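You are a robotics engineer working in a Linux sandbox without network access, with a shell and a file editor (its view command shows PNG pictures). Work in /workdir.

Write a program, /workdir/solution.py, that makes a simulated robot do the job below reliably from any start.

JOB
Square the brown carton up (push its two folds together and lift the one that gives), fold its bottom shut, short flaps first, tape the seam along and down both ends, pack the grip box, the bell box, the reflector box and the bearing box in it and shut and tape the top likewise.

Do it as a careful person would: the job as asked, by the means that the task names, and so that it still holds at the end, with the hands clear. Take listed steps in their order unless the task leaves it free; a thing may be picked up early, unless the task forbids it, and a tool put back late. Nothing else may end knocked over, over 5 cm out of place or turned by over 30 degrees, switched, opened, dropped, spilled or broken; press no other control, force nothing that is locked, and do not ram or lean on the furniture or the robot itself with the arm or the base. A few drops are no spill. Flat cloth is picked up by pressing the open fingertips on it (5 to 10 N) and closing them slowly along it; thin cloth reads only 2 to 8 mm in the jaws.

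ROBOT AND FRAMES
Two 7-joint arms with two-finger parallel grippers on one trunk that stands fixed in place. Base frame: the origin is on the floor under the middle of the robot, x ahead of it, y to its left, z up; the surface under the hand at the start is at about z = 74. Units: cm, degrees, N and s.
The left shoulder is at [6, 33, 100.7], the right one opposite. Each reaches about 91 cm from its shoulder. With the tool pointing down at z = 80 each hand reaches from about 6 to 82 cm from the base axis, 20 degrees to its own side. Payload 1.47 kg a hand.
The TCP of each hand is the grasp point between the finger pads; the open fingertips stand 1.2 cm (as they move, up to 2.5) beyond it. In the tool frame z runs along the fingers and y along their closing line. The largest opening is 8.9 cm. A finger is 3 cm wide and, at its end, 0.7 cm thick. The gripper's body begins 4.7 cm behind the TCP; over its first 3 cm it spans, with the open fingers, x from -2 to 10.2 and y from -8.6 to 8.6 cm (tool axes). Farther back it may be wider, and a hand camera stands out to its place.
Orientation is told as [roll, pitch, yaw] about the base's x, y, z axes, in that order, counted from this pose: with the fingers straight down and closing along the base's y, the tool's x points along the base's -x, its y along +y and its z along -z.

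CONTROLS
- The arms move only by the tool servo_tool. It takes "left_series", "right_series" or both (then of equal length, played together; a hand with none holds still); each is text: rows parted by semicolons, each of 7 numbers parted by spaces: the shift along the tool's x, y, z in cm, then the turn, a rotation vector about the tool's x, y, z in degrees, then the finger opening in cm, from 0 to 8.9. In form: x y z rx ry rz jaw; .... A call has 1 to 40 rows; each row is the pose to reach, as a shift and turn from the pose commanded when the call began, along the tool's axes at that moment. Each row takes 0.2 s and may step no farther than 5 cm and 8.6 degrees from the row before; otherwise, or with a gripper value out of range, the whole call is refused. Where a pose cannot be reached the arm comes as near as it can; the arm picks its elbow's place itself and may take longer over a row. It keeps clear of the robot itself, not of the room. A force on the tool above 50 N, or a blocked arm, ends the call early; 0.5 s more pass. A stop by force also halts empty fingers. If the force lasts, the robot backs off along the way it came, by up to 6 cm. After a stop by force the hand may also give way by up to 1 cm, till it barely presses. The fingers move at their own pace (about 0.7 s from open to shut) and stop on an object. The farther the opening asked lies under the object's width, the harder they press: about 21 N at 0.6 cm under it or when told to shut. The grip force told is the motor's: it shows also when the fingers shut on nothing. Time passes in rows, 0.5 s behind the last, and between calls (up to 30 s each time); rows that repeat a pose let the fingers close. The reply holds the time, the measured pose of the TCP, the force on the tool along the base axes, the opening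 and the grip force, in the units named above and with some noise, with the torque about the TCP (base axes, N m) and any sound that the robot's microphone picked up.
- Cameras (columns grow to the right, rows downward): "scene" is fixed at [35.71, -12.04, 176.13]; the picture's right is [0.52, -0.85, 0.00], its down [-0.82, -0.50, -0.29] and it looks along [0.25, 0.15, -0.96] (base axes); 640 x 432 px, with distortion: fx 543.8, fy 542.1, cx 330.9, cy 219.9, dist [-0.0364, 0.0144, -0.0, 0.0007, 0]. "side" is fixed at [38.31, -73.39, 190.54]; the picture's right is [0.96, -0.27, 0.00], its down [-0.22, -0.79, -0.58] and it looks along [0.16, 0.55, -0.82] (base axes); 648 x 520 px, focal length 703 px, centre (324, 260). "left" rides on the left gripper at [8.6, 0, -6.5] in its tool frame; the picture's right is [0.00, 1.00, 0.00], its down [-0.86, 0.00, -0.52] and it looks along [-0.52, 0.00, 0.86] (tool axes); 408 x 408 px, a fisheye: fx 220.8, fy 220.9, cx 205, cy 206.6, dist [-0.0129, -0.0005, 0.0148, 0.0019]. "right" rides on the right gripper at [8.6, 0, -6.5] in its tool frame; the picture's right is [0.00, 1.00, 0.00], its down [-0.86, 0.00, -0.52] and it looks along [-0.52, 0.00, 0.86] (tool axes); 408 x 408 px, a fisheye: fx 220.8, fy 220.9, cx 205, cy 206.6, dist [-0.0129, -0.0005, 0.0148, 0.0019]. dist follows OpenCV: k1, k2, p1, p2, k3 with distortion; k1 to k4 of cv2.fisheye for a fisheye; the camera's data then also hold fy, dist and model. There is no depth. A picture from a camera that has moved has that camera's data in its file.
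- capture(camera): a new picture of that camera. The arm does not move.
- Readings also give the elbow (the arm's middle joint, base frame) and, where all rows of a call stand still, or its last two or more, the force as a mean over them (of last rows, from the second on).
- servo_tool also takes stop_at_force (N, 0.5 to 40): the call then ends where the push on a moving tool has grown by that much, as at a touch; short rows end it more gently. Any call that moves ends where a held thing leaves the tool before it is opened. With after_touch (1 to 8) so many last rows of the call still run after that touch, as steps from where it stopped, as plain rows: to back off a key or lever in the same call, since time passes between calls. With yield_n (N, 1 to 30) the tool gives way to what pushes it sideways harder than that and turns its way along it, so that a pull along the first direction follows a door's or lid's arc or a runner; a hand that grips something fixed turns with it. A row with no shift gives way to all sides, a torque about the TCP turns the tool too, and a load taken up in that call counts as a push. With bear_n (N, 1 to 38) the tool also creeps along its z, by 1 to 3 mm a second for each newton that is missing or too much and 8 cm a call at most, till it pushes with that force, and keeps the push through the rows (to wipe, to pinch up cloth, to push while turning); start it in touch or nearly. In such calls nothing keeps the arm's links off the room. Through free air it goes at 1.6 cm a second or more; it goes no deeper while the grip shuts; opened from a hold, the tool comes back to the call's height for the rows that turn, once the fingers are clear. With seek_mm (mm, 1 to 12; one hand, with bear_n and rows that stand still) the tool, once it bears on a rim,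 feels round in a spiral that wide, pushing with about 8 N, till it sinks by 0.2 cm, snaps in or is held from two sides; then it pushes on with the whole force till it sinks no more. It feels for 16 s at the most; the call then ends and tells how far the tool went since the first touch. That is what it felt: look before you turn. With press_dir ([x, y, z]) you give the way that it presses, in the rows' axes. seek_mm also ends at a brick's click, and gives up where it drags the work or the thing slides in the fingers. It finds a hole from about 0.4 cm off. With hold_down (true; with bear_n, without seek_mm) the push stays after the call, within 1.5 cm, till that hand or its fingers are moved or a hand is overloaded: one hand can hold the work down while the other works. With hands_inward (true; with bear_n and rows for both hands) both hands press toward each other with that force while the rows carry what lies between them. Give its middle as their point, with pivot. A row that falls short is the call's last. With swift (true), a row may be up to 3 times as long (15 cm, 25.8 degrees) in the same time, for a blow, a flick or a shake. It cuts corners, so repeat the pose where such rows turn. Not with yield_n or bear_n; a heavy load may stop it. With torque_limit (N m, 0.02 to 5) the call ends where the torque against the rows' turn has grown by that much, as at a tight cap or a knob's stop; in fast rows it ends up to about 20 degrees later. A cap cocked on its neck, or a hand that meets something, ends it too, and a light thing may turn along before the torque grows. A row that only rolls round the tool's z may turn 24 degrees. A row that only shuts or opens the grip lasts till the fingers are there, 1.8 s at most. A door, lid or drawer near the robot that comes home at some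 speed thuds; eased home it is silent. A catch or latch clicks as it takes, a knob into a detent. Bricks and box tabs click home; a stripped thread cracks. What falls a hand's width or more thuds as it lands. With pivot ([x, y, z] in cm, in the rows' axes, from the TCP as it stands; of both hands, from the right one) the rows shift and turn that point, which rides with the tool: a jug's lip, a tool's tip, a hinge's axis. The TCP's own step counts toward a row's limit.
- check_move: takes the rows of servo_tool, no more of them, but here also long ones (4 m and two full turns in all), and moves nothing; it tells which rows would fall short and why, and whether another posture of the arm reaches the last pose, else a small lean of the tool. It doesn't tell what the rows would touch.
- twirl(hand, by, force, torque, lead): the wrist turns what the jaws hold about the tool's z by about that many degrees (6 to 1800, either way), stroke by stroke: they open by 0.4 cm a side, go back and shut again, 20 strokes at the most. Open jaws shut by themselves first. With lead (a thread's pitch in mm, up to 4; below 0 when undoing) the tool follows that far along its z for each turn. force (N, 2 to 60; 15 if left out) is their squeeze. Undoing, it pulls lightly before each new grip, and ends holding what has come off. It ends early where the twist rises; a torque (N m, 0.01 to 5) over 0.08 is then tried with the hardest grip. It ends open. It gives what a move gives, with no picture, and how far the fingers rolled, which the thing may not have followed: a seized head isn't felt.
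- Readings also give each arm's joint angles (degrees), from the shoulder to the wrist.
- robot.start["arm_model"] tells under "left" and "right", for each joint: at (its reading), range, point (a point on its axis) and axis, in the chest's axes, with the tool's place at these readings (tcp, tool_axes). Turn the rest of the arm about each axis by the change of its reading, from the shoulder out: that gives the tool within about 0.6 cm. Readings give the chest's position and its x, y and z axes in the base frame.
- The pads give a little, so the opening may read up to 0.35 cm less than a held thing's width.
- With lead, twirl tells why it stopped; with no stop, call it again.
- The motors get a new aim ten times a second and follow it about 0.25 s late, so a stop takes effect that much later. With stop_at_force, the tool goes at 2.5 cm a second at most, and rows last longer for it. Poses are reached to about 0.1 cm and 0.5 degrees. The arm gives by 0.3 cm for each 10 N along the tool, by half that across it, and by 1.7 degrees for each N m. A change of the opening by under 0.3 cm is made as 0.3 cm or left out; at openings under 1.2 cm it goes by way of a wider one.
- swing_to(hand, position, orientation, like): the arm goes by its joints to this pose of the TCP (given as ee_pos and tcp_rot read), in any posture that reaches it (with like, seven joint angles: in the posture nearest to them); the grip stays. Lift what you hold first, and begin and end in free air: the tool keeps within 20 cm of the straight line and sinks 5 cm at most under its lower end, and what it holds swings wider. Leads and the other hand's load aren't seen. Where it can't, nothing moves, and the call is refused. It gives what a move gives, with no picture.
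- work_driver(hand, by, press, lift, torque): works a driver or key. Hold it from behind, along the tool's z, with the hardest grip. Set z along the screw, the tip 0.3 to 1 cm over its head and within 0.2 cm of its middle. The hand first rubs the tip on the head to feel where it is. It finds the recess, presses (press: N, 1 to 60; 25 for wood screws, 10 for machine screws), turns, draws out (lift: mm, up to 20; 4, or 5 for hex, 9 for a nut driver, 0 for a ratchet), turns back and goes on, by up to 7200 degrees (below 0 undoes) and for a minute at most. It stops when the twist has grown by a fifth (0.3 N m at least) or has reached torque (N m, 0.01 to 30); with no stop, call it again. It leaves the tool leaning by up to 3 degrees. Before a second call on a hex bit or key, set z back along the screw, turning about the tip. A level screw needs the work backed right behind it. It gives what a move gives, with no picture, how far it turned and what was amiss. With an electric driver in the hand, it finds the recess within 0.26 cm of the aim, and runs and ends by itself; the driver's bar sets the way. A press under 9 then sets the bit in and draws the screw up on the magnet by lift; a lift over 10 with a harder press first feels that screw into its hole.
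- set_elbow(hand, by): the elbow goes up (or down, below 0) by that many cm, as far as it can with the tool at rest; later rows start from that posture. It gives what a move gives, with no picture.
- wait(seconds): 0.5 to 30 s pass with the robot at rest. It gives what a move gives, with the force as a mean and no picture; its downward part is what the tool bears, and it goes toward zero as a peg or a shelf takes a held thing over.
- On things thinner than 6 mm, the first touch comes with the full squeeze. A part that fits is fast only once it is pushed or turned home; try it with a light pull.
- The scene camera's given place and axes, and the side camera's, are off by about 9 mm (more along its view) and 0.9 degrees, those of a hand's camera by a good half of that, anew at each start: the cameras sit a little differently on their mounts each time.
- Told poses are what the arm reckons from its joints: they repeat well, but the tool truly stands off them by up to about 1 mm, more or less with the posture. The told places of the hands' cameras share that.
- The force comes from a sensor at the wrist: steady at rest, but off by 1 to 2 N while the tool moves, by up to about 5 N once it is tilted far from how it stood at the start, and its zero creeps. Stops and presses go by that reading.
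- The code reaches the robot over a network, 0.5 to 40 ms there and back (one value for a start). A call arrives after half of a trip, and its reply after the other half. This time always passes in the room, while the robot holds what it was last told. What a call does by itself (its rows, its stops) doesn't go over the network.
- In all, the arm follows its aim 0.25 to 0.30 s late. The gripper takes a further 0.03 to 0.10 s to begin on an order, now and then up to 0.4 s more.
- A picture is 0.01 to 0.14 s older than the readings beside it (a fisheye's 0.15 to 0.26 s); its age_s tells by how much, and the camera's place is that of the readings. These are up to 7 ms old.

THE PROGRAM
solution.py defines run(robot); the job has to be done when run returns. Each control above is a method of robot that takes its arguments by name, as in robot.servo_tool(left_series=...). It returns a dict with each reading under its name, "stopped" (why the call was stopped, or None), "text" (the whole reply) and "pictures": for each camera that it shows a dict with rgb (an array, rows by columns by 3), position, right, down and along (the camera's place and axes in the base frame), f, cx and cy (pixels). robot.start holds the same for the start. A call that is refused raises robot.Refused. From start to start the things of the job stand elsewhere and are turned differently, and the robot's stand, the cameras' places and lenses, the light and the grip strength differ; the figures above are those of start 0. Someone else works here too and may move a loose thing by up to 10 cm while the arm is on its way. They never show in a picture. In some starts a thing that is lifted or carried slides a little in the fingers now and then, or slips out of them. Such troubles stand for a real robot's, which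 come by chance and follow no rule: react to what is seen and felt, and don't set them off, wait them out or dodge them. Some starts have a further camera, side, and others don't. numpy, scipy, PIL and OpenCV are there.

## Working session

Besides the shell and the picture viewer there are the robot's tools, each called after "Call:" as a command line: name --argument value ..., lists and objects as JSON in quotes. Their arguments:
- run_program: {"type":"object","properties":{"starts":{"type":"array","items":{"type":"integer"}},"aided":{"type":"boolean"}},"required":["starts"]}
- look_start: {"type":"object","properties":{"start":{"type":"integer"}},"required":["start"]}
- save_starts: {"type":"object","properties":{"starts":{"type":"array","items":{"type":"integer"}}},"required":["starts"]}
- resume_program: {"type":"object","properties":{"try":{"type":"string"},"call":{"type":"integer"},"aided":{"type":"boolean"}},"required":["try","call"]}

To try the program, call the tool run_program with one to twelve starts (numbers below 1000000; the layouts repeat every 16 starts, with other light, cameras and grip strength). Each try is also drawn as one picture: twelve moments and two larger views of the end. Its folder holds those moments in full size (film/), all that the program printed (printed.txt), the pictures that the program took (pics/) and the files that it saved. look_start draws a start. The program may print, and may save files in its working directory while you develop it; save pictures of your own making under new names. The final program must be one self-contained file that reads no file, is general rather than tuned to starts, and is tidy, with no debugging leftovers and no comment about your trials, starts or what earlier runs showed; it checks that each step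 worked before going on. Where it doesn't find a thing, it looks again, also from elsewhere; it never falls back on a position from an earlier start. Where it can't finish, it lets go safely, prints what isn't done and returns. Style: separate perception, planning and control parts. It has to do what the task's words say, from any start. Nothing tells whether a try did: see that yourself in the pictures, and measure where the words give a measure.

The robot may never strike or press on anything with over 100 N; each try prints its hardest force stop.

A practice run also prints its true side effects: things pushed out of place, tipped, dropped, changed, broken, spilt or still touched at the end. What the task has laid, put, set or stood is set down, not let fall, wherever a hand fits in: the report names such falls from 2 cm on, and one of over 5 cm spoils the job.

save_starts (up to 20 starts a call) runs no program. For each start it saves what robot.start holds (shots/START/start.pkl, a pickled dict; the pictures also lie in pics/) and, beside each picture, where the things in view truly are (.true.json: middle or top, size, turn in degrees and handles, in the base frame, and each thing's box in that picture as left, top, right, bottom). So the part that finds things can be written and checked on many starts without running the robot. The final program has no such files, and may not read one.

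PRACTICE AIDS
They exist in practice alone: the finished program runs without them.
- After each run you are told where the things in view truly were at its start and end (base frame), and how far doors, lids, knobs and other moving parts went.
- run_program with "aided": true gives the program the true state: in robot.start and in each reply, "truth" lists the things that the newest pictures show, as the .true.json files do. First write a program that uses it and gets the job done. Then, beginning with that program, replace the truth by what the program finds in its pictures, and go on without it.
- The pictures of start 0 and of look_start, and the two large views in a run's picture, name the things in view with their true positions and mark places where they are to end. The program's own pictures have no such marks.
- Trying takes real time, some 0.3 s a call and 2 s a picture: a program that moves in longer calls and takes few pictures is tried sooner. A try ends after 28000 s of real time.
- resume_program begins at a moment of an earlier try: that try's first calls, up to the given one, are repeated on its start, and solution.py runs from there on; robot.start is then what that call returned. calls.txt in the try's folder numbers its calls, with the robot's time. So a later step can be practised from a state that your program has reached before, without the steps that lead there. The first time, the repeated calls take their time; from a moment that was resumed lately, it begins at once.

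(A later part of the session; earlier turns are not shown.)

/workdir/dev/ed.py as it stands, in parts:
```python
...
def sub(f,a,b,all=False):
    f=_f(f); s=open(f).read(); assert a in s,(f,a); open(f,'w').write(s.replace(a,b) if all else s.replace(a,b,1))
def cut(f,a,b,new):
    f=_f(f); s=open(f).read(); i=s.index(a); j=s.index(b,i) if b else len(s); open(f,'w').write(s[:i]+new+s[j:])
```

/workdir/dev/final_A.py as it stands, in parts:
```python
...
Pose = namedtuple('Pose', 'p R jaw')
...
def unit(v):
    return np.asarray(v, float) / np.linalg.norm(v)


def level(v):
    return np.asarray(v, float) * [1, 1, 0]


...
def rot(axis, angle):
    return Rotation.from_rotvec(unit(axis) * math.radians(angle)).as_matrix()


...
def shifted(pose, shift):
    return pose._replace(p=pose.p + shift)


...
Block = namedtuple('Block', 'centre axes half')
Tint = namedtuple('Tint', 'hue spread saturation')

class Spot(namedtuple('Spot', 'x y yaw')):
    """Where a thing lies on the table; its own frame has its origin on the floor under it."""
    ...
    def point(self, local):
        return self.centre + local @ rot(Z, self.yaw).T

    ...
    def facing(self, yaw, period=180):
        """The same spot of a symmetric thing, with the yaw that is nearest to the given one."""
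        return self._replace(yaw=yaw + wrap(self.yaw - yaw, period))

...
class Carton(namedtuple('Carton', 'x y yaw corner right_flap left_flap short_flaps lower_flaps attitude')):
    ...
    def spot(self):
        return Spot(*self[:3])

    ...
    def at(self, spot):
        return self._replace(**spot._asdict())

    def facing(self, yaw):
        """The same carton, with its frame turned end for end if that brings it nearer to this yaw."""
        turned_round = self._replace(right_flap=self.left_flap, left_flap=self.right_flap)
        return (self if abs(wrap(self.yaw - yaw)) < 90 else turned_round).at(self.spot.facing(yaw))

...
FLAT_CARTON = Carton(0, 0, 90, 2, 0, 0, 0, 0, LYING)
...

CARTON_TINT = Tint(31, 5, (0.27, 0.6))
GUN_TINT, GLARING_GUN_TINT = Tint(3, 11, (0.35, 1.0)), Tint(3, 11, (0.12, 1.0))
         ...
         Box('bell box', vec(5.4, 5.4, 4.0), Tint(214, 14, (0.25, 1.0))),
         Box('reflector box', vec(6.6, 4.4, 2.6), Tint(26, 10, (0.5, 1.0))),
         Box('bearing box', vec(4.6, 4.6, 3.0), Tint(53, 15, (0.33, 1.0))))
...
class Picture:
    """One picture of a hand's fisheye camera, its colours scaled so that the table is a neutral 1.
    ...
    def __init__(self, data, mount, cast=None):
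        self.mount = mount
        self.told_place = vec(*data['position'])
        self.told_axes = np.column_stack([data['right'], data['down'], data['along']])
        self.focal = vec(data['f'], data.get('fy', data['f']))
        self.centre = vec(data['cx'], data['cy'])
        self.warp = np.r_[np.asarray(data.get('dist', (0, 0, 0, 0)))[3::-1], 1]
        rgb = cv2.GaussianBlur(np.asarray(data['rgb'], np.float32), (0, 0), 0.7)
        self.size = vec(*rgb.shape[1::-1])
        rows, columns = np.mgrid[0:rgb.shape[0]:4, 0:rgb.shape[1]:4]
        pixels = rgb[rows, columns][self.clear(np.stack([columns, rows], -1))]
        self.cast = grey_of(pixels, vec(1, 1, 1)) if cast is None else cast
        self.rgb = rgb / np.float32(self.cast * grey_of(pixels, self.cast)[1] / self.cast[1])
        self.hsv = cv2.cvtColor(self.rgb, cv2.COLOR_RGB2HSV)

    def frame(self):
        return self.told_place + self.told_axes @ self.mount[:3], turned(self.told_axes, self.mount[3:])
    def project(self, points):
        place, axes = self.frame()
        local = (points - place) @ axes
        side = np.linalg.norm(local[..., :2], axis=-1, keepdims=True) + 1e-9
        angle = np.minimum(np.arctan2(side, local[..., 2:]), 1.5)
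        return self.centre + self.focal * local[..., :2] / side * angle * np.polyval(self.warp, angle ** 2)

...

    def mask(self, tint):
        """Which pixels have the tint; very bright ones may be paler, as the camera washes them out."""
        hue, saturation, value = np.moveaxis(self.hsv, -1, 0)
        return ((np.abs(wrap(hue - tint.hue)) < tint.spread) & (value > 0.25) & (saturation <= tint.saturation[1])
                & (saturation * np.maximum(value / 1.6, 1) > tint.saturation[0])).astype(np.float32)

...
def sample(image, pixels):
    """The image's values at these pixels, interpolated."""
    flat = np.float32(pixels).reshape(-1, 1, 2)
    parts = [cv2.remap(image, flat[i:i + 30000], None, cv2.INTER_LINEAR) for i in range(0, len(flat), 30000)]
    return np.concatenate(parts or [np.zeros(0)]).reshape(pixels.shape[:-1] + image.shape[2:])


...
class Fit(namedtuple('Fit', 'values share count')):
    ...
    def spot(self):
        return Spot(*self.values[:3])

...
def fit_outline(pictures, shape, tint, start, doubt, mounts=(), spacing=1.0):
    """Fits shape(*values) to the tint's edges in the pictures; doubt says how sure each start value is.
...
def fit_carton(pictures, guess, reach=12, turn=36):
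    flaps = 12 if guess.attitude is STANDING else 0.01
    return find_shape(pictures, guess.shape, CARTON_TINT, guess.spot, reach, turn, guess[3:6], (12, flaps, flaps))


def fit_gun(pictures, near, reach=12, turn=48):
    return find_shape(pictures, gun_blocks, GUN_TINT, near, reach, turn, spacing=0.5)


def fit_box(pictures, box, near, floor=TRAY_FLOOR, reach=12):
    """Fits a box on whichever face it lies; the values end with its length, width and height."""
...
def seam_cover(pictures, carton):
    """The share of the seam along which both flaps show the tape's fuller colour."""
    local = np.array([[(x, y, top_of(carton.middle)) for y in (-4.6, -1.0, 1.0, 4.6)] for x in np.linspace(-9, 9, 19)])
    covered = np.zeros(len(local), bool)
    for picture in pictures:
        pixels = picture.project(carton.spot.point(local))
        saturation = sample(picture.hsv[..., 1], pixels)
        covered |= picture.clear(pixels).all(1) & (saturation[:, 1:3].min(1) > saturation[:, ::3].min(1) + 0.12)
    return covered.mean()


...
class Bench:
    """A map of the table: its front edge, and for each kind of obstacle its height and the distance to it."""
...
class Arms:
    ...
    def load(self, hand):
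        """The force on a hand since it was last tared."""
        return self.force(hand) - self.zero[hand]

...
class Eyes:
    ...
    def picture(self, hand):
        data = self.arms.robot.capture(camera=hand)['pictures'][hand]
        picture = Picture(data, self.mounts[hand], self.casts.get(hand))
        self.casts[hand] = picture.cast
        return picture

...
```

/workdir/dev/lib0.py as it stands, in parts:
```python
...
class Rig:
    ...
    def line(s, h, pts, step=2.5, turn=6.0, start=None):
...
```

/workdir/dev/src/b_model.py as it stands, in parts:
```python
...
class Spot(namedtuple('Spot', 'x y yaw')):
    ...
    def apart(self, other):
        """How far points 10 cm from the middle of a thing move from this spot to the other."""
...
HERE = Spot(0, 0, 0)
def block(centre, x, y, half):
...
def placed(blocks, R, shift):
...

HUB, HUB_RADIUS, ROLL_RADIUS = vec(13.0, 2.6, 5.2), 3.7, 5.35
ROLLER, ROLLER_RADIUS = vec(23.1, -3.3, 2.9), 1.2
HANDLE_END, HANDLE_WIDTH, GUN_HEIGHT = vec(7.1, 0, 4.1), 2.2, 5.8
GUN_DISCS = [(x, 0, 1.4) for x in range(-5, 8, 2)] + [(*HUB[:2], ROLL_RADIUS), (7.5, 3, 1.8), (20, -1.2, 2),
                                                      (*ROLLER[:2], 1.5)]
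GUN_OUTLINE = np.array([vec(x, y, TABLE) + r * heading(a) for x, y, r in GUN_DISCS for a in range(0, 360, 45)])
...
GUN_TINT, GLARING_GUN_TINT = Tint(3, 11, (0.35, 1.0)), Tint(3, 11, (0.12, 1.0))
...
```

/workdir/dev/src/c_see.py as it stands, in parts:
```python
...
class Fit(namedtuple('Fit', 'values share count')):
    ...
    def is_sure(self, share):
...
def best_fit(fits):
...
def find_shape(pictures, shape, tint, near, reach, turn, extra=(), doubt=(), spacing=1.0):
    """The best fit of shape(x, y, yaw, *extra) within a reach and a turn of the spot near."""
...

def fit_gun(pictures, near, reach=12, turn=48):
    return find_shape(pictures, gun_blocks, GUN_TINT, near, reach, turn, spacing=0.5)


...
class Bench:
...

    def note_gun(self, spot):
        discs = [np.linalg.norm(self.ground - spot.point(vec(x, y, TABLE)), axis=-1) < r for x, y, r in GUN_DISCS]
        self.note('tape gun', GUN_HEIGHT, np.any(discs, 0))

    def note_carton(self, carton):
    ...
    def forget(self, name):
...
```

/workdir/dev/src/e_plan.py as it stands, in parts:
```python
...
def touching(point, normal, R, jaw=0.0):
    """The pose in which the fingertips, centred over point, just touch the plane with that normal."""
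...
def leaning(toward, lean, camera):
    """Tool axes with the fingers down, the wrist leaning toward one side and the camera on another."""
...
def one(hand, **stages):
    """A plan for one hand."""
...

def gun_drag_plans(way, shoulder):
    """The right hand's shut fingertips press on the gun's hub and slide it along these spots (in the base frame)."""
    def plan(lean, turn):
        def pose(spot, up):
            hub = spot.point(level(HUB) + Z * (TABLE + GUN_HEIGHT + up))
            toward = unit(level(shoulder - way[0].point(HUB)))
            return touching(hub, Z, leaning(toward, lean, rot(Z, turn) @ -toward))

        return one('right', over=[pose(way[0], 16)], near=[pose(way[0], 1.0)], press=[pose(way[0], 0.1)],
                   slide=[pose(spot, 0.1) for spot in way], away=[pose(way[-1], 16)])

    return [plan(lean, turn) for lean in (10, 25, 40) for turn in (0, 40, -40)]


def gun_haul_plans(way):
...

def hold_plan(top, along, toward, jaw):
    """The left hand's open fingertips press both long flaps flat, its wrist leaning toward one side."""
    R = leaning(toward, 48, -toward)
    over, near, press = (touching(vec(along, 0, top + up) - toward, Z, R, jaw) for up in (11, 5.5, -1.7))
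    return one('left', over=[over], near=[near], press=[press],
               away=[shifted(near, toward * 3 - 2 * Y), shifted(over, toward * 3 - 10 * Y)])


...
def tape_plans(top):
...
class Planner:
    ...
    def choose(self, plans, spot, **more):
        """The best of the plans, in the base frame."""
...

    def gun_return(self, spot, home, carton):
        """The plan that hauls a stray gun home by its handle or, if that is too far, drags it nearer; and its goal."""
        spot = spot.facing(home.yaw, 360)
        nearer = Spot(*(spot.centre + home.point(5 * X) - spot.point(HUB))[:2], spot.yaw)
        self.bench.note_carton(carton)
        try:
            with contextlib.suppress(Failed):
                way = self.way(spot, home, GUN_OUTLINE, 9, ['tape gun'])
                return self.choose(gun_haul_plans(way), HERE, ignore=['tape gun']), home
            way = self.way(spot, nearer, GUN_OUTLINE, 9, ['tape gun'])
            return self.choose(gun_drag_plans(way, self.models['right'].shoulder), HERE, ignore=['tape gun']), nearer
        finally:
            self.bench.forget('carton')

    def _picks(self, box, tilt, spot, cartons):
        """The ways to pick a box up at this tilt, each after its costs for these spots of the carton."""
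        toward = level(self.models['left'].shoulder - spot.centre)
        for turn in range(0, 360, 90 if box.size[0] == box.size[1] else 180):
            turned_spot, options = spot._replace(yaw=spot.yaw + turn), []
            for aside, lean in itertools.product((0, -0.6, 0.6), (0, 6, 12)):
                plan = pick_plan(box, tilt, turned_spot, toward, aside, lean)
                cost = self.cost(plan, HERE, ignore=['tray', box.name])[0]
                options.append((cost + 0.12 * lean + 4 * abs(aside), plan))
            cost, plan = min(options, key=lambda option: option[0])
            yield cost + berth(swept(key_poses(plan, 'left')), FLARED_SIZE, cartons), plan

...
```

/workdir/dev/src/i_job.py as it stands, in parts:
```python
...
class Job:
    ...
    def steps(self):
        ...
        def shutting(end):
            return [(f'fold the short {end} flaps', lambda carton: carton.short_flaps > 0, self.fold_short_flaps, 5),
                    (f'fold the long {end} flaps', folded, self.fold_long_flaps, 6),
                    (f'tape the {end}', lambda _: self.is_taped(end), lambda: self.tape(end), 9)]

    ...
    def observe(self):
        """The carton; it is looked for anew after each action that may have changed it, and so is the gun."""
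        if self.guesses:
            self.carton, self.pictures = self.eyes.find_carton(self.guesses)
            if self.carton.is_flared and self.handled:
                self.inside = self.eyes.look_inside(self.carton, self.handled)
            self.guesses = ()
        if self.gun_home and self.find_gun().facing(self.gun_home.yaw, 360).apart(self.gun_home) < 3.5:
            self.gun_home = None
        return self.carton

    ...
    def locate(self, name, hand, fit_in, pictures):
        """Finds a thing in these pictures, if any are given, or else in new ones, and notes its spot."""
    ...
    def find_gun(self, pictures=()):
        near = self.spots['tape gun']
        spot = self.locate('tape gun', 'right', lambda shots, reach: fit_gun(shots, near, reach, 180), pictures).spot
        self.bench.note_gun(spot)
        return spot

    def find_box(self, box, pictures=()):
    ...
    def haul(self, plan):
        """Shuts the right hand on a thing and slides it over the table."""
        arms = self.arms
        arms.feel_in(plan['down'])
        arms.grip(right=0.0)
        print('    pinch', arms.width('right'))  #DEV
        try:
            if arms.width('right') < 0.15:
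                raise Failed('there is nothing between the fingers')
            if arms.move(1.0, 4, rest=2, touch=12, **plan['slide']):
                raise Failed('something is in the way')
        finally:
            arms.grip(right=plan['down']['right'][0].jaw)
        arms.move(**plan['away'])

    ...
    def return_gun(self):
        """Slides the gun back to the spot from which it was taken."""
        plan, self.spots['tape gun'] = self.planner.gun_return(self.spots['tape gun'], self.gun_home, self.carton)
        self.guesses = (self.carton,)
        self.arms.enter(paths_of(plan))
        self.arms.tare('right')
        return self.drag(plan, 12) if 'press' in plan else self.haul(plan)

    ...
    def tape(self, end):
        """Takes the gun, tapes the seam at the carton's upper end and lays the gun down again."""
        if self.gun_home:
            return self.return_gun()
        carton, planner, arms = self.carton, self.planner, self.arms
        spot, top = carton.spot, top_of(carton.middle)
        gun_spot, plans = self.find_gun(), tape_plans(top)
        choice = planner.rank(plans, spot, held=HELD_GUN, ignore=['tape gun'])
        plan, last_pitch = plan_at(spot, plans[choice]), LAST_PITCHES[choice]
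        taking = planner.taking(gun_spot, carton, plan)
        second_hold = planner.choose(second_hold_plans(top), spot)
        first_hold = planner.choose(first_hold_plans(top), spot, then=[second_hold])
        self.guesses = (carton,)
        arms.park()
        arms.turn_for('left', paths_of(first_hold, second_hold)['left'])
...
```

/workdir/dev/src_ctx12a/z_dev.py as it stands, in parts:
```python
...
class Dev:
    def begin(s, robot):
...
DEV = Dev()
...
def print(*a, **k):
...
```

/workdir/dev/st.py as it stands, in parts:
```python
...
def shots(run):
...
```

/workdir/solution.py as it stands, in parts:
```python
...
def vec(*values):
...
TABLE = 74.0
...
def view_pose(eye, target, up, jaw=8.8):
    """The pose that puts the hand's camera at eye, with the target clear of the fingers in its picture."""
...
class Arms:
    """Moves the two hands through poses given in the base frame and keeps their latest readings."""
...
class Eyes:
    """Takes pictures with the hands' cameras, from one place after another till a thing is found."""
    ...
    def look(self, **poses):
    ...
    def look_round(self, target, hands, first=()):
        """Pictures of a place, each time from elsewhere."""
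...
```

View /tmp/m.png

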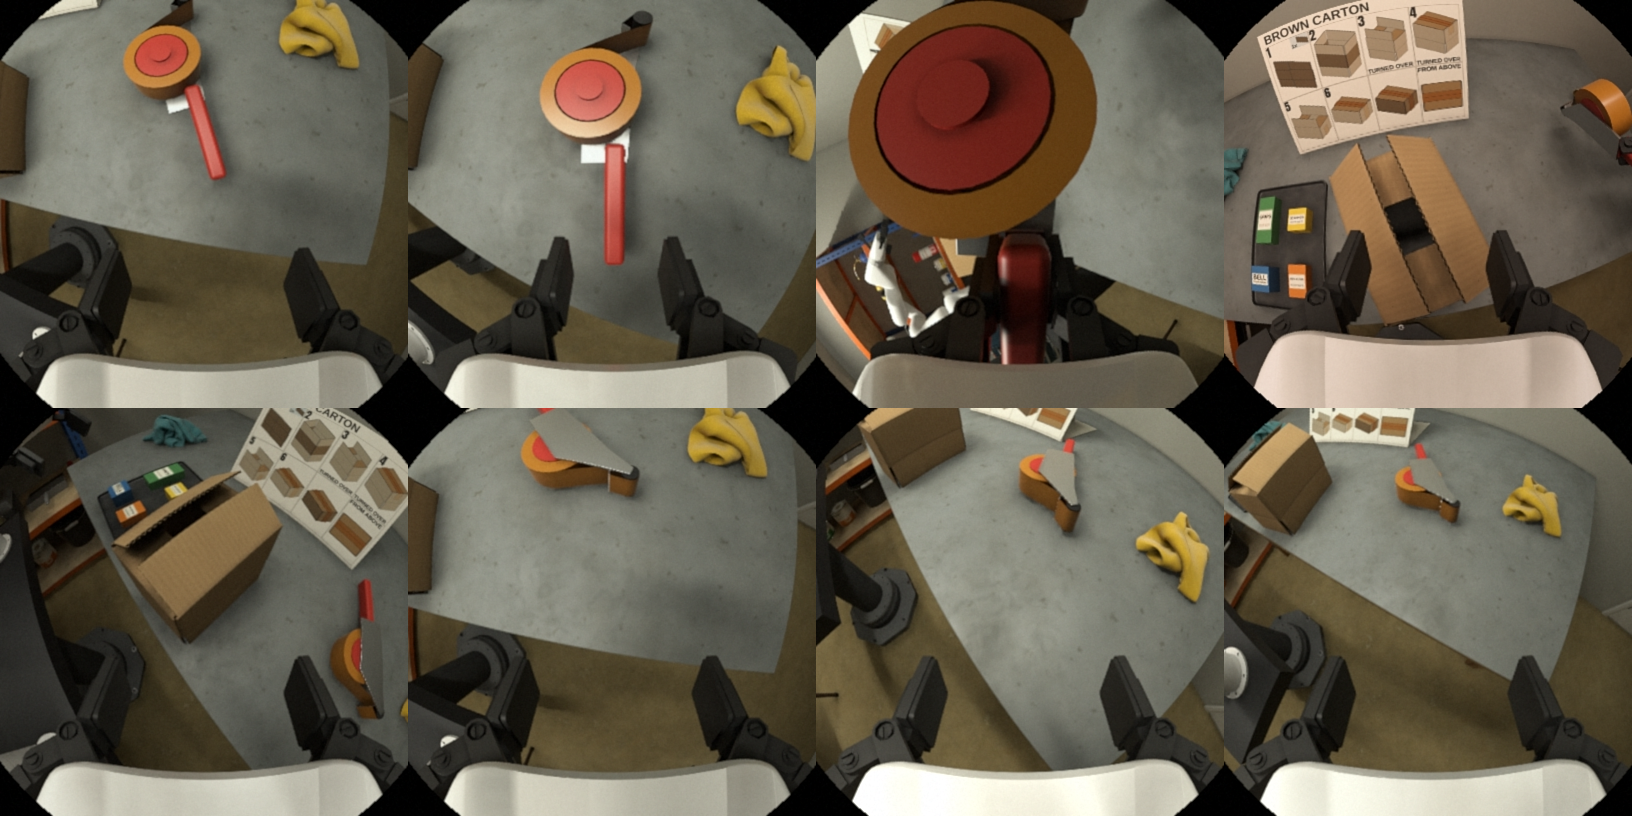

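```bash
cd /workdir; python - <<'E'
import cv2,glob,numpy as np,re
rows=[]
seen=set()
for d in sorted(glob.glob('runs/0[345]*_start*'))[::-1]+sorted(glob.glob('shots/*')):
    n=int(re.search(r'(\d+)$',d)[1])
    if n in seen: continue
    for cam in ('left','right'):
        f=f'{d}/pics/000_{cam}.png'
        im=cv2.imread(f)
        if im is None: continue
        seen.add(n)
        a=im[:215,40:370].reshape(-1,3).astype(float)
        dull=(np.ptp(a,axis=1)<0.25*a.max(1))&(a.max(1)>40)&(a.max(1)<235)
        g=np.median(a[dull],0)[::-1]
        warm=(a[:,2]>a[:,0]*1.3)&(a[:,2]>1.15*g[0])
        rows.append((round(g[1]),n,cam,g.round().astype(int).tolist(),round(float((a[warm,2]>252).mean()),2) if warm.sum()>500 else -1))
rows.sort()
print(len(rows))
print('dark',rows[:8]); print('bright',rows[-14:])
print(sorted(rows,key=lambda r:-r[4])[:16])
E
```

```text
200
dark [(70, 66, 'right', [73, 70, 67], 0.0), (73, 66, 'left', [76, 73, 70], 0.0), (74, 50, 'left', [77, 74, 71], 0.0), (75, 1010, 'left', [79, 75, 72], 0.0), (80, 40, 'left', [83, 80, 74], 0.0), (80, 68, 'right', [82, 80, 76], 0.0), (81, 2, 'right', [86, 81, 78], 0.0), (82, 2, 'left', [82, 82, 79], 0.0)]
bright [(155, 49, 'right', [153, 155, 156], 0.01), (155, 1014, 'right', [153, 155, 147], 0.0), (156, 48, 'right', [166, 156, 142], 0.04), (156, 1004, 'right', [157, 156, 152], 0.0), (158, 51, 'right', [161, 158, 149], 0.01), (159, 61, 'right', [162, 159, 141], 0.33), (162, 81, 'right', [155, 162, 158], 0.0), (162, 1000, 'right', [166, 162, 151], 0.02), (162, 1004, 'left', [160, 162, 155], 0.0), (163, 13, 'right', [168, 163, 154], 0.0), (164, 9, 'right', [164, 164, 157], 0.0), (167, 21, 'right', [163, 167, 161], 0.01), (180, 0, 'right', [186, 180, 163], 0.07), (193, 83, 'right', [201, 193, 173], 0.86)]
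[(193, 83, 'right', [201, 193, 173], 0.86), (159, 61, 'right', [162, 159, 141], 0.33), (122, 90, 'left', [125, 122, 114], 0.31), (151, 3, 'right', [162, 151, 137], 0.25), (118, 1008, 'left', [120, 118, 118], 0.2), (132, 52, 'right', [143, 132, 117], 0.15), (134, 24, 'left', [135, 134, 128], 0.15), (147, 16, 'right', [156, 147, 136], 0.14), (149, 73, 'left', [152, 149, 140], 0.13), (141, 80, 'left', [143, 141, 132], 0.12), (132, 3, 'left', [139, 132, 122], 0.11), (127, 16, 'left', [132, 127, 118], 0.1), (125, 1017, 'left', [130, 125, 114], 0.08), (143, 9, 'left', [147, 143, 133], 0.08), (121, 1000, 'left', [128, 121, 110], 0.07), (145, 62, 'left', [150, 145, 135], 0.07)][ WARN:0@0.869] global loadsave.cpp:275 findDecoder imread_('runs/053_start59/pics/000_left.png'): can't open/read file: check file path/integrity
[ WARN:0@0.869] global loadsave.cpp:275 findDecoder imread_('runs/053_start59/pics/000_right.png'): can't open/read file: check file path/integrity
[ WARN:0@0.869] global loadsave.cpp:275 findDecoder imread_('runs/052_start59/pics/000_left.png'): can't open/read file: check file path/integrity
[ WARN:0@0.869] global loadsave.cpp:275 findDecoder imread_('runs/052_start59/pics/000_right.png'): can't open/read file: check file path/integrity
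[ WARN:0@2.385] global loadsave.cpp:275 findDecoder imread_('runs/049_start30/pics/000_left.png'): can't open/read file: check file path/integrity
[ WARN:0@2.385] global loadsave.cpp:275 findDecoder imread_('runs/049_start30/pics/000_right.png'): can't open/read file: check file path/integrity
[ WARN:0@2.385] global loadsave.cpp:275 findDecoder imread_('runs/048_start30/pics/000_left.png'): can't open/read file: check file path/integrity
[ WARN:0@2.385] global loadsave.cpp:275 findDecoder imread_('runs/048_start30/pics/000_right.png'): can't open/read file: check file path/integrity
[ WARN:0@4.170] global loadsave.cpp:275 findDecoder imread_('runs/035_start8/pics/000_left.png'): can't open/read file: check file path/integrity
[ WARN:0@4.170] global loadsave.cpp:275 findDecoder imread_('runs/035_start8/pics/000_right.png'): can't open/read file: check file path/integrity
[ WARN:0@4.170] global loadsave.cpp:275 findDecoder imread_('runs/034_start8/pics/000_left.png'): can't open/read file: check file path/integrity
[ WARN:0@4.170] global loadsave.cpp:275 findDecoder imread_('runs/034_start8/pics/000_right.png'): can't open/read file: check file path/integrity
```

```bash
cd /workdir; python - <<'E'
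exec(open('/workdir/dev/ed.py').read())
sub('b_model.py',"Tint = namedtuple('Tint', 'hue spread saturation')","Tint = namedtuple('Tint', 'hue spread saturation headroom', defaults=[1.0])")
sub('b_model.py',"CARTON_TINT = Tint(31, 5, (0.27, 0.6))","CARTON_TINT = Tint(31, 5, (0.27, 0.6), 1.35)")
sub('b_model.py',"Tint(26, 10, (0.5, 1.0))","Tint(26, 10, (0.5, 1.0), 1.15)")
sub('c_see.py','''        self.hsv = cv2.cvtColor(self.rgb, cv2.COLOR_RGB2HSV)

    def frame''','''        self.rgb[rgb.min(2) > 245] = 2
        self.clipped, self._shades = rgb[..., 0] > 245, {}

    def frame''')
sub('c_see.py','''    def mask(self, tint):
        """Which pixels have the tint; very bright ones may be paler, as the camera washes them out."""
        hue, saturation, value = np.moveaxis(self.hsv, -1, 0)
''','''    def shades(self, tint):
        """Hue, saturation and value; red that the camera has clipped is made up to the tint's, within its headroom."""
        if tint not in self._shades:
            red, green, blue = np.moveaxis(self.rgb, -1, 0)
            restored = np.clip(blue + (green - blue) * 60 / tint.hue, red, red * tint.headroom)
            rgb = np.dstack([np.where(self.clipped, restored, red), green, blue])
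            self._shades[tint] = np.moveaxis(cv2.cvtColor(rgb, cv2.COLOR_RGB2HSV), -1, 0).copy()
        return self._shades[tint]

    def mask(self, tint):
        """Which pixels have the tint; very bright ones may be paler, as the camera washes them out."""
        hue, saturation, value = self.shades(tint)
''')
sub('c_see.py','''        hue, saturation, value = np.moveaxis(self.hsv, -1, 0)
        return saturation * value''','''        hue, saturation, value = self.shades(tint)
        return saturation * value''')
sub('c_see.py',"sample(picture.hsv[..., 1], pixels)","sample(picture.shades(CARTON_TINT)[1], pixels)")
E
cd /workdir; grep -n "hsv" dev/src/*.py; python dev/mk3.py final out=/tmp/new.py; cat > dev/pj.py <<'E'
import importlib.util, numpy as np, json, cv2, glob
np.set_printoptions(precision=2,suppress=True,linewidth=170)
def mod(p):
    sp=importlib.util.spec_from_file_location('m',p); m=importlib.util.module_from_spec(sp); sp.loader.exec_module(m); return m
def data(f):
    d=json.load(open(f[:-4]+'.json')); d['rgb']=cv2.imread(f)[...,::-1]; return d
def files(run):
    return [f for f in sorted(glob.glob(f'/workdir/runs/{run}/pics/*.png'),key=lambda f:int(f.split('/')[-1].split('_')[0])) if ('left' in f or 'right' in f) and '/000_' not in f]
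def pics(m,fs,mounts,casts):
    out=[]
    for f in fs:
        h='left' if 'left' in f else 'right'; P=m.Picture(data(f),mounts[h],casts.get(h)); casts[h]=P.cast; out.append(P)
    return out
E
python - <<'E'
exec(open('/workdir/dev/pj.py').read())
for run in ['054_start83','054_start90','051_start61','054_start80','051_start66','051_start73','050_start52','054_start81']:
  if not files(run): continue
  for name in ('/workdir/dev/final_A.py','/tmp/new.py'):
    m=mod(name); mounts={h:np.zeros(6) for h in m.HANDS}; P=pics(m,files(run)[:8],mounts,{})
    fit=m.fit_carton(P[:2],m.FLAT_CARTON.at(m.CARTON_AREA),35,90); c=m.FLAT_CARTON.at(fit.spot.facing(90))
    f2=m.fit_outline(P,c.shape,m.CARTON_TINT,c[:3],[3,3,10],list(mounts.values()))
    B=m.Bench(P[:2],f2.spot); g=m.fit_gun(P[1:2],m.GUN_AREA,30,180)
    bs=[m.fit_box(P[:1]+P[2:5],b,m.BOX_AREA,reach=30).share for b in m.BOXES]
    print(run,name[-6:],round(fit.share,2),f2.values,round(f2.share,2),f2.count,'edge',B.edge,'board',int((B.layers['board'][1]<=0).sum()),'gun',round(g.share,2),np.round(bs,2))
E
```

```text
ok 2327 lines
054_start83 l_A.py 0.42 [ 56.74 -16.77  87.26] 0.66 640 edge 39.5 board 1353 gun 0.95 [0.85 0.93 0.82 0.92]
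054_start83 new.py 0.88 [ 56.77 -16.78  87.62] 0.99 967 edge 39.5 board 1388 gun 0.95 [0.7  0.85 0.82 0.89]
054_start90 l_A.py 1.0 [ 62.01 -20.65 116.24] 1.0 969 edge 39.5 board 2315 gun 0.97 [0.81 0.95 0.84 0.95]
054_start90 new.py 1.0 [ 62.01 -20.65 116.24] 1.0 969 edge 39.5 board 2315 gun 0.97 [0.81 0.95 0.84 0.95]
051_start61 l_A.py 0.79 [ 65.02  -8.89 104.43] 1.0 996 edge 45.0 board 1636 gun 1.0 [0.92 0.97 0.89 0.94]
051_start61 new.py 0.79 [ 65.01  -8.89 104.42] 1.0 996 edge 45.0 board 1630 gun 1.0 [0.92 0.97 0.9  0.94]
054_start80 l_A.py 0.87 [ 63.89 -22.04  92.8 ] 0.96 1177 edge 39.5 board 2393 gun 0.98 [0.86 0.97 0.76 0.91]
054_start80 new.py 0.87 [ 63.89 -22.04  92.8 ] 0.96 1177 edge 39.5 board 2393 gun 0.98 [0.86 0.97 0.76 0.91]
051_start66 l_A.py 0.77 [ 66.78 -11.08 107.7 ] 0.99 1071 edge 50.0 board 857 gun 0.98 [0.88 0.94 0.91 0.92]
051_start66 new.py 0.77 [ 66.78 -11.08 107.7 ] 0.99 1071 edge 50.0 board 857 gun 0.98 [0.88 0.94 0.91 0.92]
051_start73 l_A.py 0.65 [ 60.95 -22.38  97.97] 0.99 1107 edge 39.5 board 2565 gun 0.98 [0.88 0.96 0.71 0.33]
051_start73 new.py 0.71 [ 60.95 -22.37  97.99] 1.0 1122 edge 39.5 board 2568 gun 0.98 [0.88 0.96 0.79 0.33]
050_start52 l_A.py 0.84 [ 66.3  -24.85  92.94] 0.97 1036 edge 49.5 board 0 gun 0.97 [0.88 0.88 0.79 0.23]
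050_start52 new.py 0.84 [ 66.29 -24.85  92.98] 0.99 1066 edge 49.5 board 0 gun 0.97 [0.88 0.9  0.78 0.23]
054_start81 l_A.py 1.0 [ 60.87 -24.43  83.62] 1.0 990 edge 39.5 board 1692 gun 0.98 [0.83 0.96 0.86 0.96]
054_start81 new.py 1.0 [ 60.87 -24.43  83.62] 1.0 990 edge 39.5 board 1692 gun 0.98 [0.83 0.95 0.86 0.96]
```

```bash
cd /workdir; python - <<'E'
exec(open('/workdir/dev/pj.py').read())
m=mod('/tmp/new.py'); mounts={h:np.zeros(6) for h in m.HANDS}; casts={}; P=pics(m,files('054_start89')[:8],mounts,casts)
fit=m.fit_carton(P[:2],m.FLAT_CARTON.at(m.CARTON_AREA),35,90); c=m.FLAT_CARTON.at(fit.spot.facing(90))
f2=m.fit_outline(P,c.shape,m.CARTON_TINT,c[:3],[3,3,10],list(mounts.values()))
import pickle; pickle.dump((mounts,casts),open('/tmp/m89.pkl','wb')); print(mounts,casts)
E
python dev/mk3.py; cat >> solution.py <<'E'

def run(robot):
    DEV.begin(robot)
    arms=Arms(robot); eyes=Eyes(arms)
    t=vec(73,-46,TABLE+3)
    eyes.look(right=view_pose(t+vec(-3,0,26),t,X))
    print(DEV.T.get('red tape gun'))
    for p in eyes.look_round(t,['right'],[(170,6,30)]): pass
E
```

```text
{'left': array([ 0.08,  0.68, -0.73, -0.27, -0.12,  0.07]), 'right': array([-0.11,  0.13, -0.22, -0.03,  0.14, -0.  ])} {'left': array([132.8 , 121.11, 107.36], dtype=float32), 'right': array([121.85, 123.36, 111.46], dtype=float32)}
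ok 2472 lines
```

Call:
resume_program --try "054_start89" --call 218 --aided true

```text
start 89: the program ran to its end; ended at 562 s after 20 calls; force stops 0; side effects: none; picture: runs/056_start89/film.png
truly, at the start (base frame, cm): brown carton middle [60.1, -15.6, 74.2], turned -82.0 degrees; grip box middle [62.9, 14.9, 75.9], turned -95.0 degrees; brown carton inside top [55.9, -16.2, 81.3], turned -82.0 degrees; bell box middle [49.9, 16.0, 76.4], turned -95.0 degrees; reflector box middle [49.1, 6.7, 75.7], turned -95.0 degrees; bearing box middle [61.6, 5.7, 75.9], turned -95.0 degrees; brown carton back bottom flap middle [53.8, -30.6, 75.1], turned to 0.0 degrees (shut 90.0, open 0.0); brown carton back wall middle [62.1, -29.4, 75.1], turned to 178.0 degrees (shut 90.0, open 0.0); brown carton right wall middle [62.5, -32.4, 74.4], turned to 2.0 degrees (shut 90.0, open 0.0); brown carton back top flap middle [70.4, -28.2, 75.1], turned to 0.0 degrees (shut 90.0, open 0.0); red tape gun middle [62.6, -54.9, 76.9], turned 26.0 degrees; brown carton front bottom flap middle [51.8, -16.8, 74.2], turned to 0.0 degrees (shut 90.0, open 0.0); brown carton left bottom flap middle [51.8, -13.7, 74.8], turned to 0.0 degrees (shut 90.0, open 0.0); brown carton left wall middle [59.7, -12.6, 74.8], turned to 2.0 degrees (shut 90.0, open 0.0); black spares tray middle [57.0, 10.9, 74.7], turned -95.0 degrees; brown carton front top flap middle [68.4, -14.4, 74.2], turned to 0.0 degrees (shut 90.0, open 0.0)
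truly, at the end (base frame, cm): brown carton middle [53.4, -25.3, 85.9], turned 10.0 degrees; grip box middle [62.9, 14.9, 75.9], turned -95.0 degrees; brown carton inside top [52.2, -18.2, 90.1], turned 10.0 degrees; bell box middle [49.9, 16.0, 76.4], turned -95.0 degrees; reflector box middle [49.1, 6.7, 75.7], turned -95.0 degrees; bearing box middle [61.6, 5.7, 75.9], turned -95.0 degrees; red tape gun middle [72.1, -48.0, 76.7], turned -140.0 degrees; brown carton front bottom flap middle [53.0, -22.5, 92.9], turned to 52.0 degrees (shut 90.0, open 0.0); brown carton right bottom flap middle [59.0, -16.9, 90.4], turned to 88.6 degrees (shut 90.0, open 0.0); brown carton left bottom flap middle [46.0, -19.4, 90.2], turned to 92.7 degrees (shut 90.0, open 0.0); brown carton back bottom flap middle [52.0, -13.9, 92.9], turned to 52.6 degrees (shut 90.0, open 0.0); black spares tray middle [57.0, 10.9, 74.7], turned -95.0 degrees; brown carton front top flap middle [53.5, -25.4, 77.5], turned to -0.6 degrees (shut 90.0, open 0.0); brown carton back wall middle [51.5, -11.1, 85.9], turned to 92.3 degrees (shut 90.0, open 0.0); brown carton right wall middle [62.5, -16.5, 85.9], turned to 87.7 degrees (shut 90.0, open 0.0); brown carton left wall middle [42.5, -19.9, 85.9], turned to 87.7 degrees (shut 90.0, open 0.0)
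truly, parts that move: brown carton back bottom flap turns from 90 (shut) to 0 (open) degrees: 0 at the start, 0 to 90.4 on the way, 52.6 at the end; brown carton back wall turns from 90 (shut) to 0 (open) degrees: 178 at the start, 45 to 178 on the way, 92.3 at the end; brown carton right wall turns from 90 (shut) to 0 (open) degrees: 2 at the start, 2 to 135 on the way, 87.7 at the end; brown carton back top flap turns from 90 (shut) to 0 (open) degrees: 0 at the start, 0 to 4.9 on the way, 1.6 at the end; brown carton front bottom flap turns from 90 (shut) to 0 (open) degrees: 0 at the start, 0 to 89.1 on the way, 52 at the end; brown carton left bottom flap turns from 90 (shut) to 0 (open) degrees: 0 at the start, 0 to 155.1 on the way, 92.7 at the end; brown carton left wall turns from 90 (shut) to 0 (open) degrees: 2 at the start, 2 to 135 on the way, 87.7 at the end; brown carton front top flap turns from 90 (shut) to 0 (open) degrees: 0 at the start, -1.4 to 1.6 on the way, -0.6 at the end
```

```bash
cd /workdir; cat runs/056_start89/log.txt; python - <<'E'
exec(open('/workdir/dev/pj.py').read())
import pickle
m=mod('/tmp/new.py'); mounts,casts=pickle.load(open('/tmp/m89.pkl','rb'))
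fs=files('056_start89'); print(fs); P=pics(m,fs,mounts,casts)
S=[];f=open('/workdir/runs/056_start89/shots.pkl','rb'); s=pickle.load(f); t=[t for t in s[5] if 'gun' in t['name']][0]
h=np.array(t['handles'][0]); spot=m.Spot(h[0],h[1],t['yaw']); print(spot)
ims=[]
for p,z in ((P[0],5.6),(P[0],4.0)):
    xs,ys=np.meshgrid(np.arange(-8,27,0.05),np.arange(8,-10,-0.05)); g=spot.point(np.dstack([xs,ys,np.full_like(xs,74+z)]))
    im=np.clip(m.sample(p.rgb,p.project(g))*120,0,255).astype(np.uint8)[...,::-1].copy()
    for x in range(-8,27,2): cv2.line(im,((x+8)*20,0),((x+8)*20,360),(0,0,0) if x%10 else (255,255,0),1)
    for y in range(-10,8,2): cv2.line(im,(0,(8-y)*20),(700,(8-y)*20),(0,0,0) if y else (255,255,0),1)
    ims.append(im)
raw=np.hstack([cv2.resize(cv2.imread(f)[:260,30:380],(350,260)) for f in fs[:4]])
cv2.imwrite('/tmp/m.png',np.vstack([np.hstack(ims),raw]))
E
```

```text
{'name': 'red tape gun', 'centre': [72.1, -48.0, 76.7], 'size': [30.7, 12.5, 5.8], 'yaw': -140.0, 'tilt': 176, 'foot_top_z': [72.7, 80.8], 'handles': [[80.4, -43.3, 76.1]]}
['/workdir/runs/056_start89/pics/267_right.png', '/workdir/runs/056_start89/pics/271_right.png', '/workdir/runs/056_start89/pics/275_right.png', '/workdir/runs/056_start89/pics/279_right.png', '/workdir/runs/056_start89/pics/283_right.png']
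Spot(x=np.float64(80.4), y=np.float64(-43.3), yaw=-140.0)
```

View /tmp/m.png

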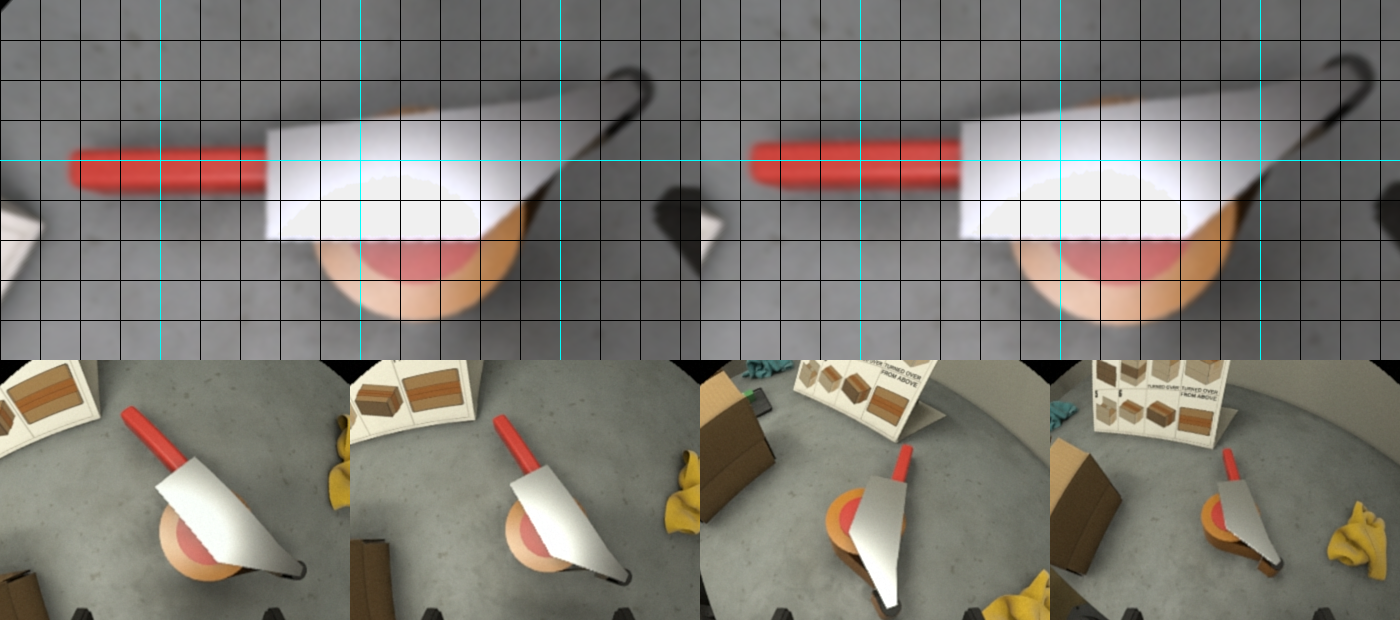

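```bash
cd /workdir; python - <<'E'
exec(open('/workdir/dev/ed.py').read())
sub('b_model.py','''HUB, HUB_RADIUS, ROLL_RADIUS =''','''def upturned_gun_blocks(x, y, yaw):
    """The red parts of the gun as it lies on its other side, where its frame hides all but a sliver of the hub."""
    handle = [block(vec(-0.4, 0, 2.1), X, Y, (5.5, 1.1, 1.2))]
    hub = [block(vec(HUB[0], -4 - depth, 5.2), X, Y, (half, depth, 0.1)) for half, depth in ((3, 0.4), (1.9, 1.05))]
    return placed(handle + hub, rot(Z, yaw), vec(x, y, TABLE))


HUB, HUB_RADIUS, ROLL_RADIUS =''')
sub('c_see.py','''def fit_gun(pictures, near, reach=12, turn=48):
    return find_shape(pictures, gun_blocks, GUN_TINT, near, reach, turn, spacing=0.5)
''','''def fit_gun(pictures, near, reach=12, turn=48, sides=(1,)):
    """Fits the gun on one of these sides; the values end with that side, which is 1 for hub up and -1 for hub down."""
    fits = []
    for side in sides:
        fit = find_shape(pictures, gun_blocks if side > 0 else upturned_gun_blocks, GUN_TINT, near, reach, turn,
                         spacing=0.5)
        fits.append(fit._replace(values=np.r_[fit.values, side]))
        if fit.is_sure(0.8):
            break
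    return best_fit(fits)
''')
sub('c_see.py','''    def note_gun(self, spot):
        discs = [np.linalg.norm(self.ground - spot.point(vec(x, y, TABLE)), axis=-1) < r for x, y, r in GUN_DISCS]
''','''    def note_gun(self, spot, side):
        discs = [np.linalg.norm(self.ground - spot.point(vec(x, y * side, TABLE)), axis=-1) < r
                 for x, y, r in GUN_DISCS]
''')
sub('e_plan.py','''def gun_drag_plans(way, shoulder):''','''def gun_drag_plans(way, hub, shoulder):''')
sub('e_plan.py','''            hub = spot.point(level(HUB) + Z * (TABLE + GUN_HEIGHT + up))
            toward = unit(level(shoulder - way[0].point(HUB)))
            return touching(hub, Z, leaning(toward, lean, rot(Z, turn) @ -toward))
''','''            toward = unit(level(shoulder - way[0].point(hub)))
            return touching(spot.point(level(hub) + Z * (TABLE + GUN_HEIGHT + up)), Z,
                            leaning(toward, lean, rot(Z, turn) @ -toward))
''')
sub('e_plan.py','''def hold_plan(top,''','''def gun_turning_plans(start, goal):
    """Turns the gun over from one spot to another (in the base frame).

    It swivels in the pads as the end of its handle is raised, is spun round as it hangs, and is laid down likewise.
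    """
    def plan(first, spin):
        def pose(share, angle, lean=35, up=0.0):
            R = leaning(-X, lean, X) @ rot(Z, first + spin * share)
            pads = vec(ROLLER[0] + ROLLER_RADIUS, 0, TABLE + up) + rot(Y, angle) @ vec(-27, 0, 2.3 + 0.7 * share)
            return start.toward(goal, share).pose(Pose(pads - 1.3 * R[:, 2], R, 0.0))

        angles = np.linspace(0, 55, 12)
        path = [*[pose(0, angle) for angle in angles], *[pose(k, 55, 0, 7) for k in np.linspace(0, 1, 7)],
                pose(1, 55, 35, 4), *[pose(1, angle) for angle in angles[::-1]]]
        grasp, release = path[0]._replace(jaw=5.0), path[-1]._replace(jaw=5.0)
        return one('right', over=[shifted(grasp, -17 * grasp.R[:, 2])], down=[grasp], slide=path,
                   away=[release, shifted(release, -17 * release.R[:, 2])])

    return [plan(first, spin) for first in (0, 180) for spin in (180, -180)]


def hold_plan(top,''')
cut('e_plan.py','    def gun_return(self','    def _picks(self','''    def gun_return(self, spot, side, home, carton):
        """The next plan for a stray gun on its way home, and the spot that it leads to.

        The gun is dragged nearer if its handle is out of reach, hauled home by that, and there turned hub up.
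        """
        spot, hub, outline = spot.facing(home.yaw, 360), HUB * [1, side, 1], GUN_OUTLINE * [1, side, 1]
        goal = home if side > 0 else Spot(*home.point(3.5 * Y)[:2], home.yaw)
        nearer = Spot(*(spot.centre + home.point(5 * X) - spot.point(hub))[:2], spot.yaw)
        self.bench.note_carton(carton)
        try:
            if side < 0 and spot.apart(goal) < 4:
                return self.choose(gun_turning_plans(spot, home), HERE, ignore=['tape gun']), home
            with contextlib.suppress(Failed):
                way = self.way(spot, goal, outline, 9, ['tape gun'])
                return self.choose(gun_haul_plans(way), HERE, ignore=['tape gun']), goal
            plans = gun_drag_plans(self.way(spot, nearer, outline, 9, ['tape gun']), hub, self.models['right'].shoulder)
            return self.choose(plans, HERE, ignore=['tape gun']), nearer
        finally:
            self.bench.forget('carton')

''')
sub('i_job.py','''        near = self.spots['tape gun']
        spot = self.locate('tape gun', 'right', lambda shots, reach: fit_gun(shots, near, reach, 180), pictures).spot
        self.bench.note_gun(spot)
        return spot
''','''        """The gun's spot and the side that it lies on; once it has been handled, that may be either."""
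        near, sides = self.spots['tape gun'], (1, -1) if self.gun_home else (1,)
        fit = self.locate('tape gun', 'right', lambda shots, reach: fit_gun(shots, near, reach, 180, sides), pictures)
        self.bench.note_gun(fit.spot, fit.values[3])
        return fit.spot, fit.values[3]
''')
sub('i_job.py','''        if self.gun_home and self.find_gun().facing(self.gun_home.yaw, 360).apart(self.gun_home) < 3.5:
            self.gun_home = None
''','''        if self.gun_home:
            spot, side = self.find_gun()
            if side > 0 and spot.facing(self.gun_home.yaw, 360).apart(self.gun_home) < 3.5:
                self.gun_home = None
''')
sub('i_job.py','''        """Slides the gun back to the spot from which it was taken."""
        plan, self.spots['tape gun'] = self.planner.gun_return(self.spots['tape gun'], self.gun_home, self.carton)
''','''        """Brings a gun that has strayed one move nearer to how it lay when it was taken."""
        plan, self.spots['tape gun'] = self.planner.gun_return(*self.find_gun(), self.gun_home, self.carton)
''')
sub('i_job.py',"gun_spot, plans = self.find_gun(), tape_plans(top)","(gun_spot, _), plans = self.find_gun(), tape_plans(top)")
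sub('i_job.py',"lambda: self.tape(end), 9)]","lambda: self.tape(end), 12)]")
sub('i_job.py','"""Shuts the right hand on a thing and slides it over the table."""','"""Shuts the right hand on a thing, takes it along its path and lets it go."""')
E
cd /workdir; python dev/mk3.py final out=/tmp/new.py; python - <<'E'
exec(open('/workdir/dev/pj.py').read())
import pickle
m=mod('/tmp/new.py'); mounts,casts=pickle.load(open('/tmp/m89.pkl','rb'))
fs=files('056_start89')+[f for f in files('054_start89') if int(f.split('/')[-1][:3])>=263]; P=pics(m,fs,mounts,casts)
for f,p in zip(fs,P):
    r=[m.fit_gun([p],m.Spot(65,-50,26),22,180,(s,)) for s in (1,-1)]
    print(f[-13:],*[f'{x.values} {x.share:.2f} {x.count} |' for x in r])
print('normal gun')
fs=[f for f in files('054_start89') if f.split('/')[-1][:3] in ('230','236','008')]; P=pics(m,fs,mounts,casts)
for f,p in zip(fs,P):
    r=[m.fit_gun([p],m.Spot(55,-55,26),22,180,(s,)) for s in (1,-1)]
    print(f[-13:],*[f'{x.values} {x.share:.2f} {x.count} |' for x in r])
E
```

```text
ok 2373 lines
267_right.png [ 64.92 -48.03  13.79   1.  ] 0.14 22 | [  80.86  -43.   -140.46   -1.  ] 0.76 104 |
271_right.png [ 70.78 -46.82   4.15   1.  ] 0.18 21 | [  80.88  -42.97 -140.51   -1.  ] 0.76 107 |
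275_right.png [ 64.85 -46.85   7.52   1.  ] 0.14 18 | [  80.47  -43.11 -140.33   -1.  ] 0.70 73 |
279_right.png [ 63.76 -47.39   8.35   1.  ] 0.17 20 | [  80.52  -43.24 -140.05   -1.  ] 0.76 102 |
283_right.png [ 68.81 -47.01  20.87   1.  ] 0.19 25 | [  80.59  -43.27 -140.52   -1.  ] 0.80 109 |
263_right.png [ 67.26 -50.05  19.79   1.  ] 0.32 17 | [  81.51  -42.32 -137.35   -1.  ] 0.66 42 |
268_right.png [ 65.06 -49.78  40.02   1.  ] 0.22 24 | [  80.84  -43.2  -140.67   -1.  ] 0.67 62 |
272_right.png [ 64.28 -42.71  -9.87   1.  ] 0.20 24 | [  80.82  -42.85 -140.19   -1.  ] 0.65 70 |
276_right.png [ 64.3  -46.63   6.81   1.  ] 0.24 29 | [  80.68  -43.22 -139.93   -1.  ] 0.71 96 |
281_right.png [ 64.12 -47.33   8.77   1.  ] 0.20 24 | [  80.63  -43.18 -140.13   -1.  ] 0.75 102 |
/286_left.png [ 65. -50.  26.   1.] 0.00 0 | [ 65. -50.  26.  -1.] 0.00 0 |
287_right.png [ 66.51 -49.01  13.65   1.  ] 0.22 28 | [  80.88  -42.91 -139.35   -1.  ] 0.72 78 |
/292_left.png [ 72.26 -49.1   40.19   1.  ] 0.82 23 | [ 77.68 -50.07 102.2   -1.  ] 0.63 17 |
293_right.png [ 66.61 -49.66  17.56   1.  ] 0.30 37 | [  80.69  -43.02 -139.02   -1.  ] 0.81 88 |
/298_left.png [ 67.46 -51.37  30.39   1.  ] 0.38 48 | [  80.46  -43.49 -138.43   -1.  ] 0.95 105 |
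299_right.png [ 64.57 -49.13  18.04   1.  ] 0.22 28 | [  80.5   -43.31 -139.81   -1.  ] 0.78 80 |
normal gun
008_right.png [ 55.05 -60.57  26.09   1.  ] 0.98 128 | [ 56.92 -60.06  27.39  -1.  ] 0.52 56 |
230_right.png [ 55.1  -60.48  26.29   1.  ] 0.94 124 | [  62.69  -53.96 -122.73   -1.  ] 0.24 34 |
236_right.png [ 55.15 -60.43  26.41   1.  ] 0.92 108 | [ 53.98 -59.54  42.11  -1.  ] 0.16 20 |
```

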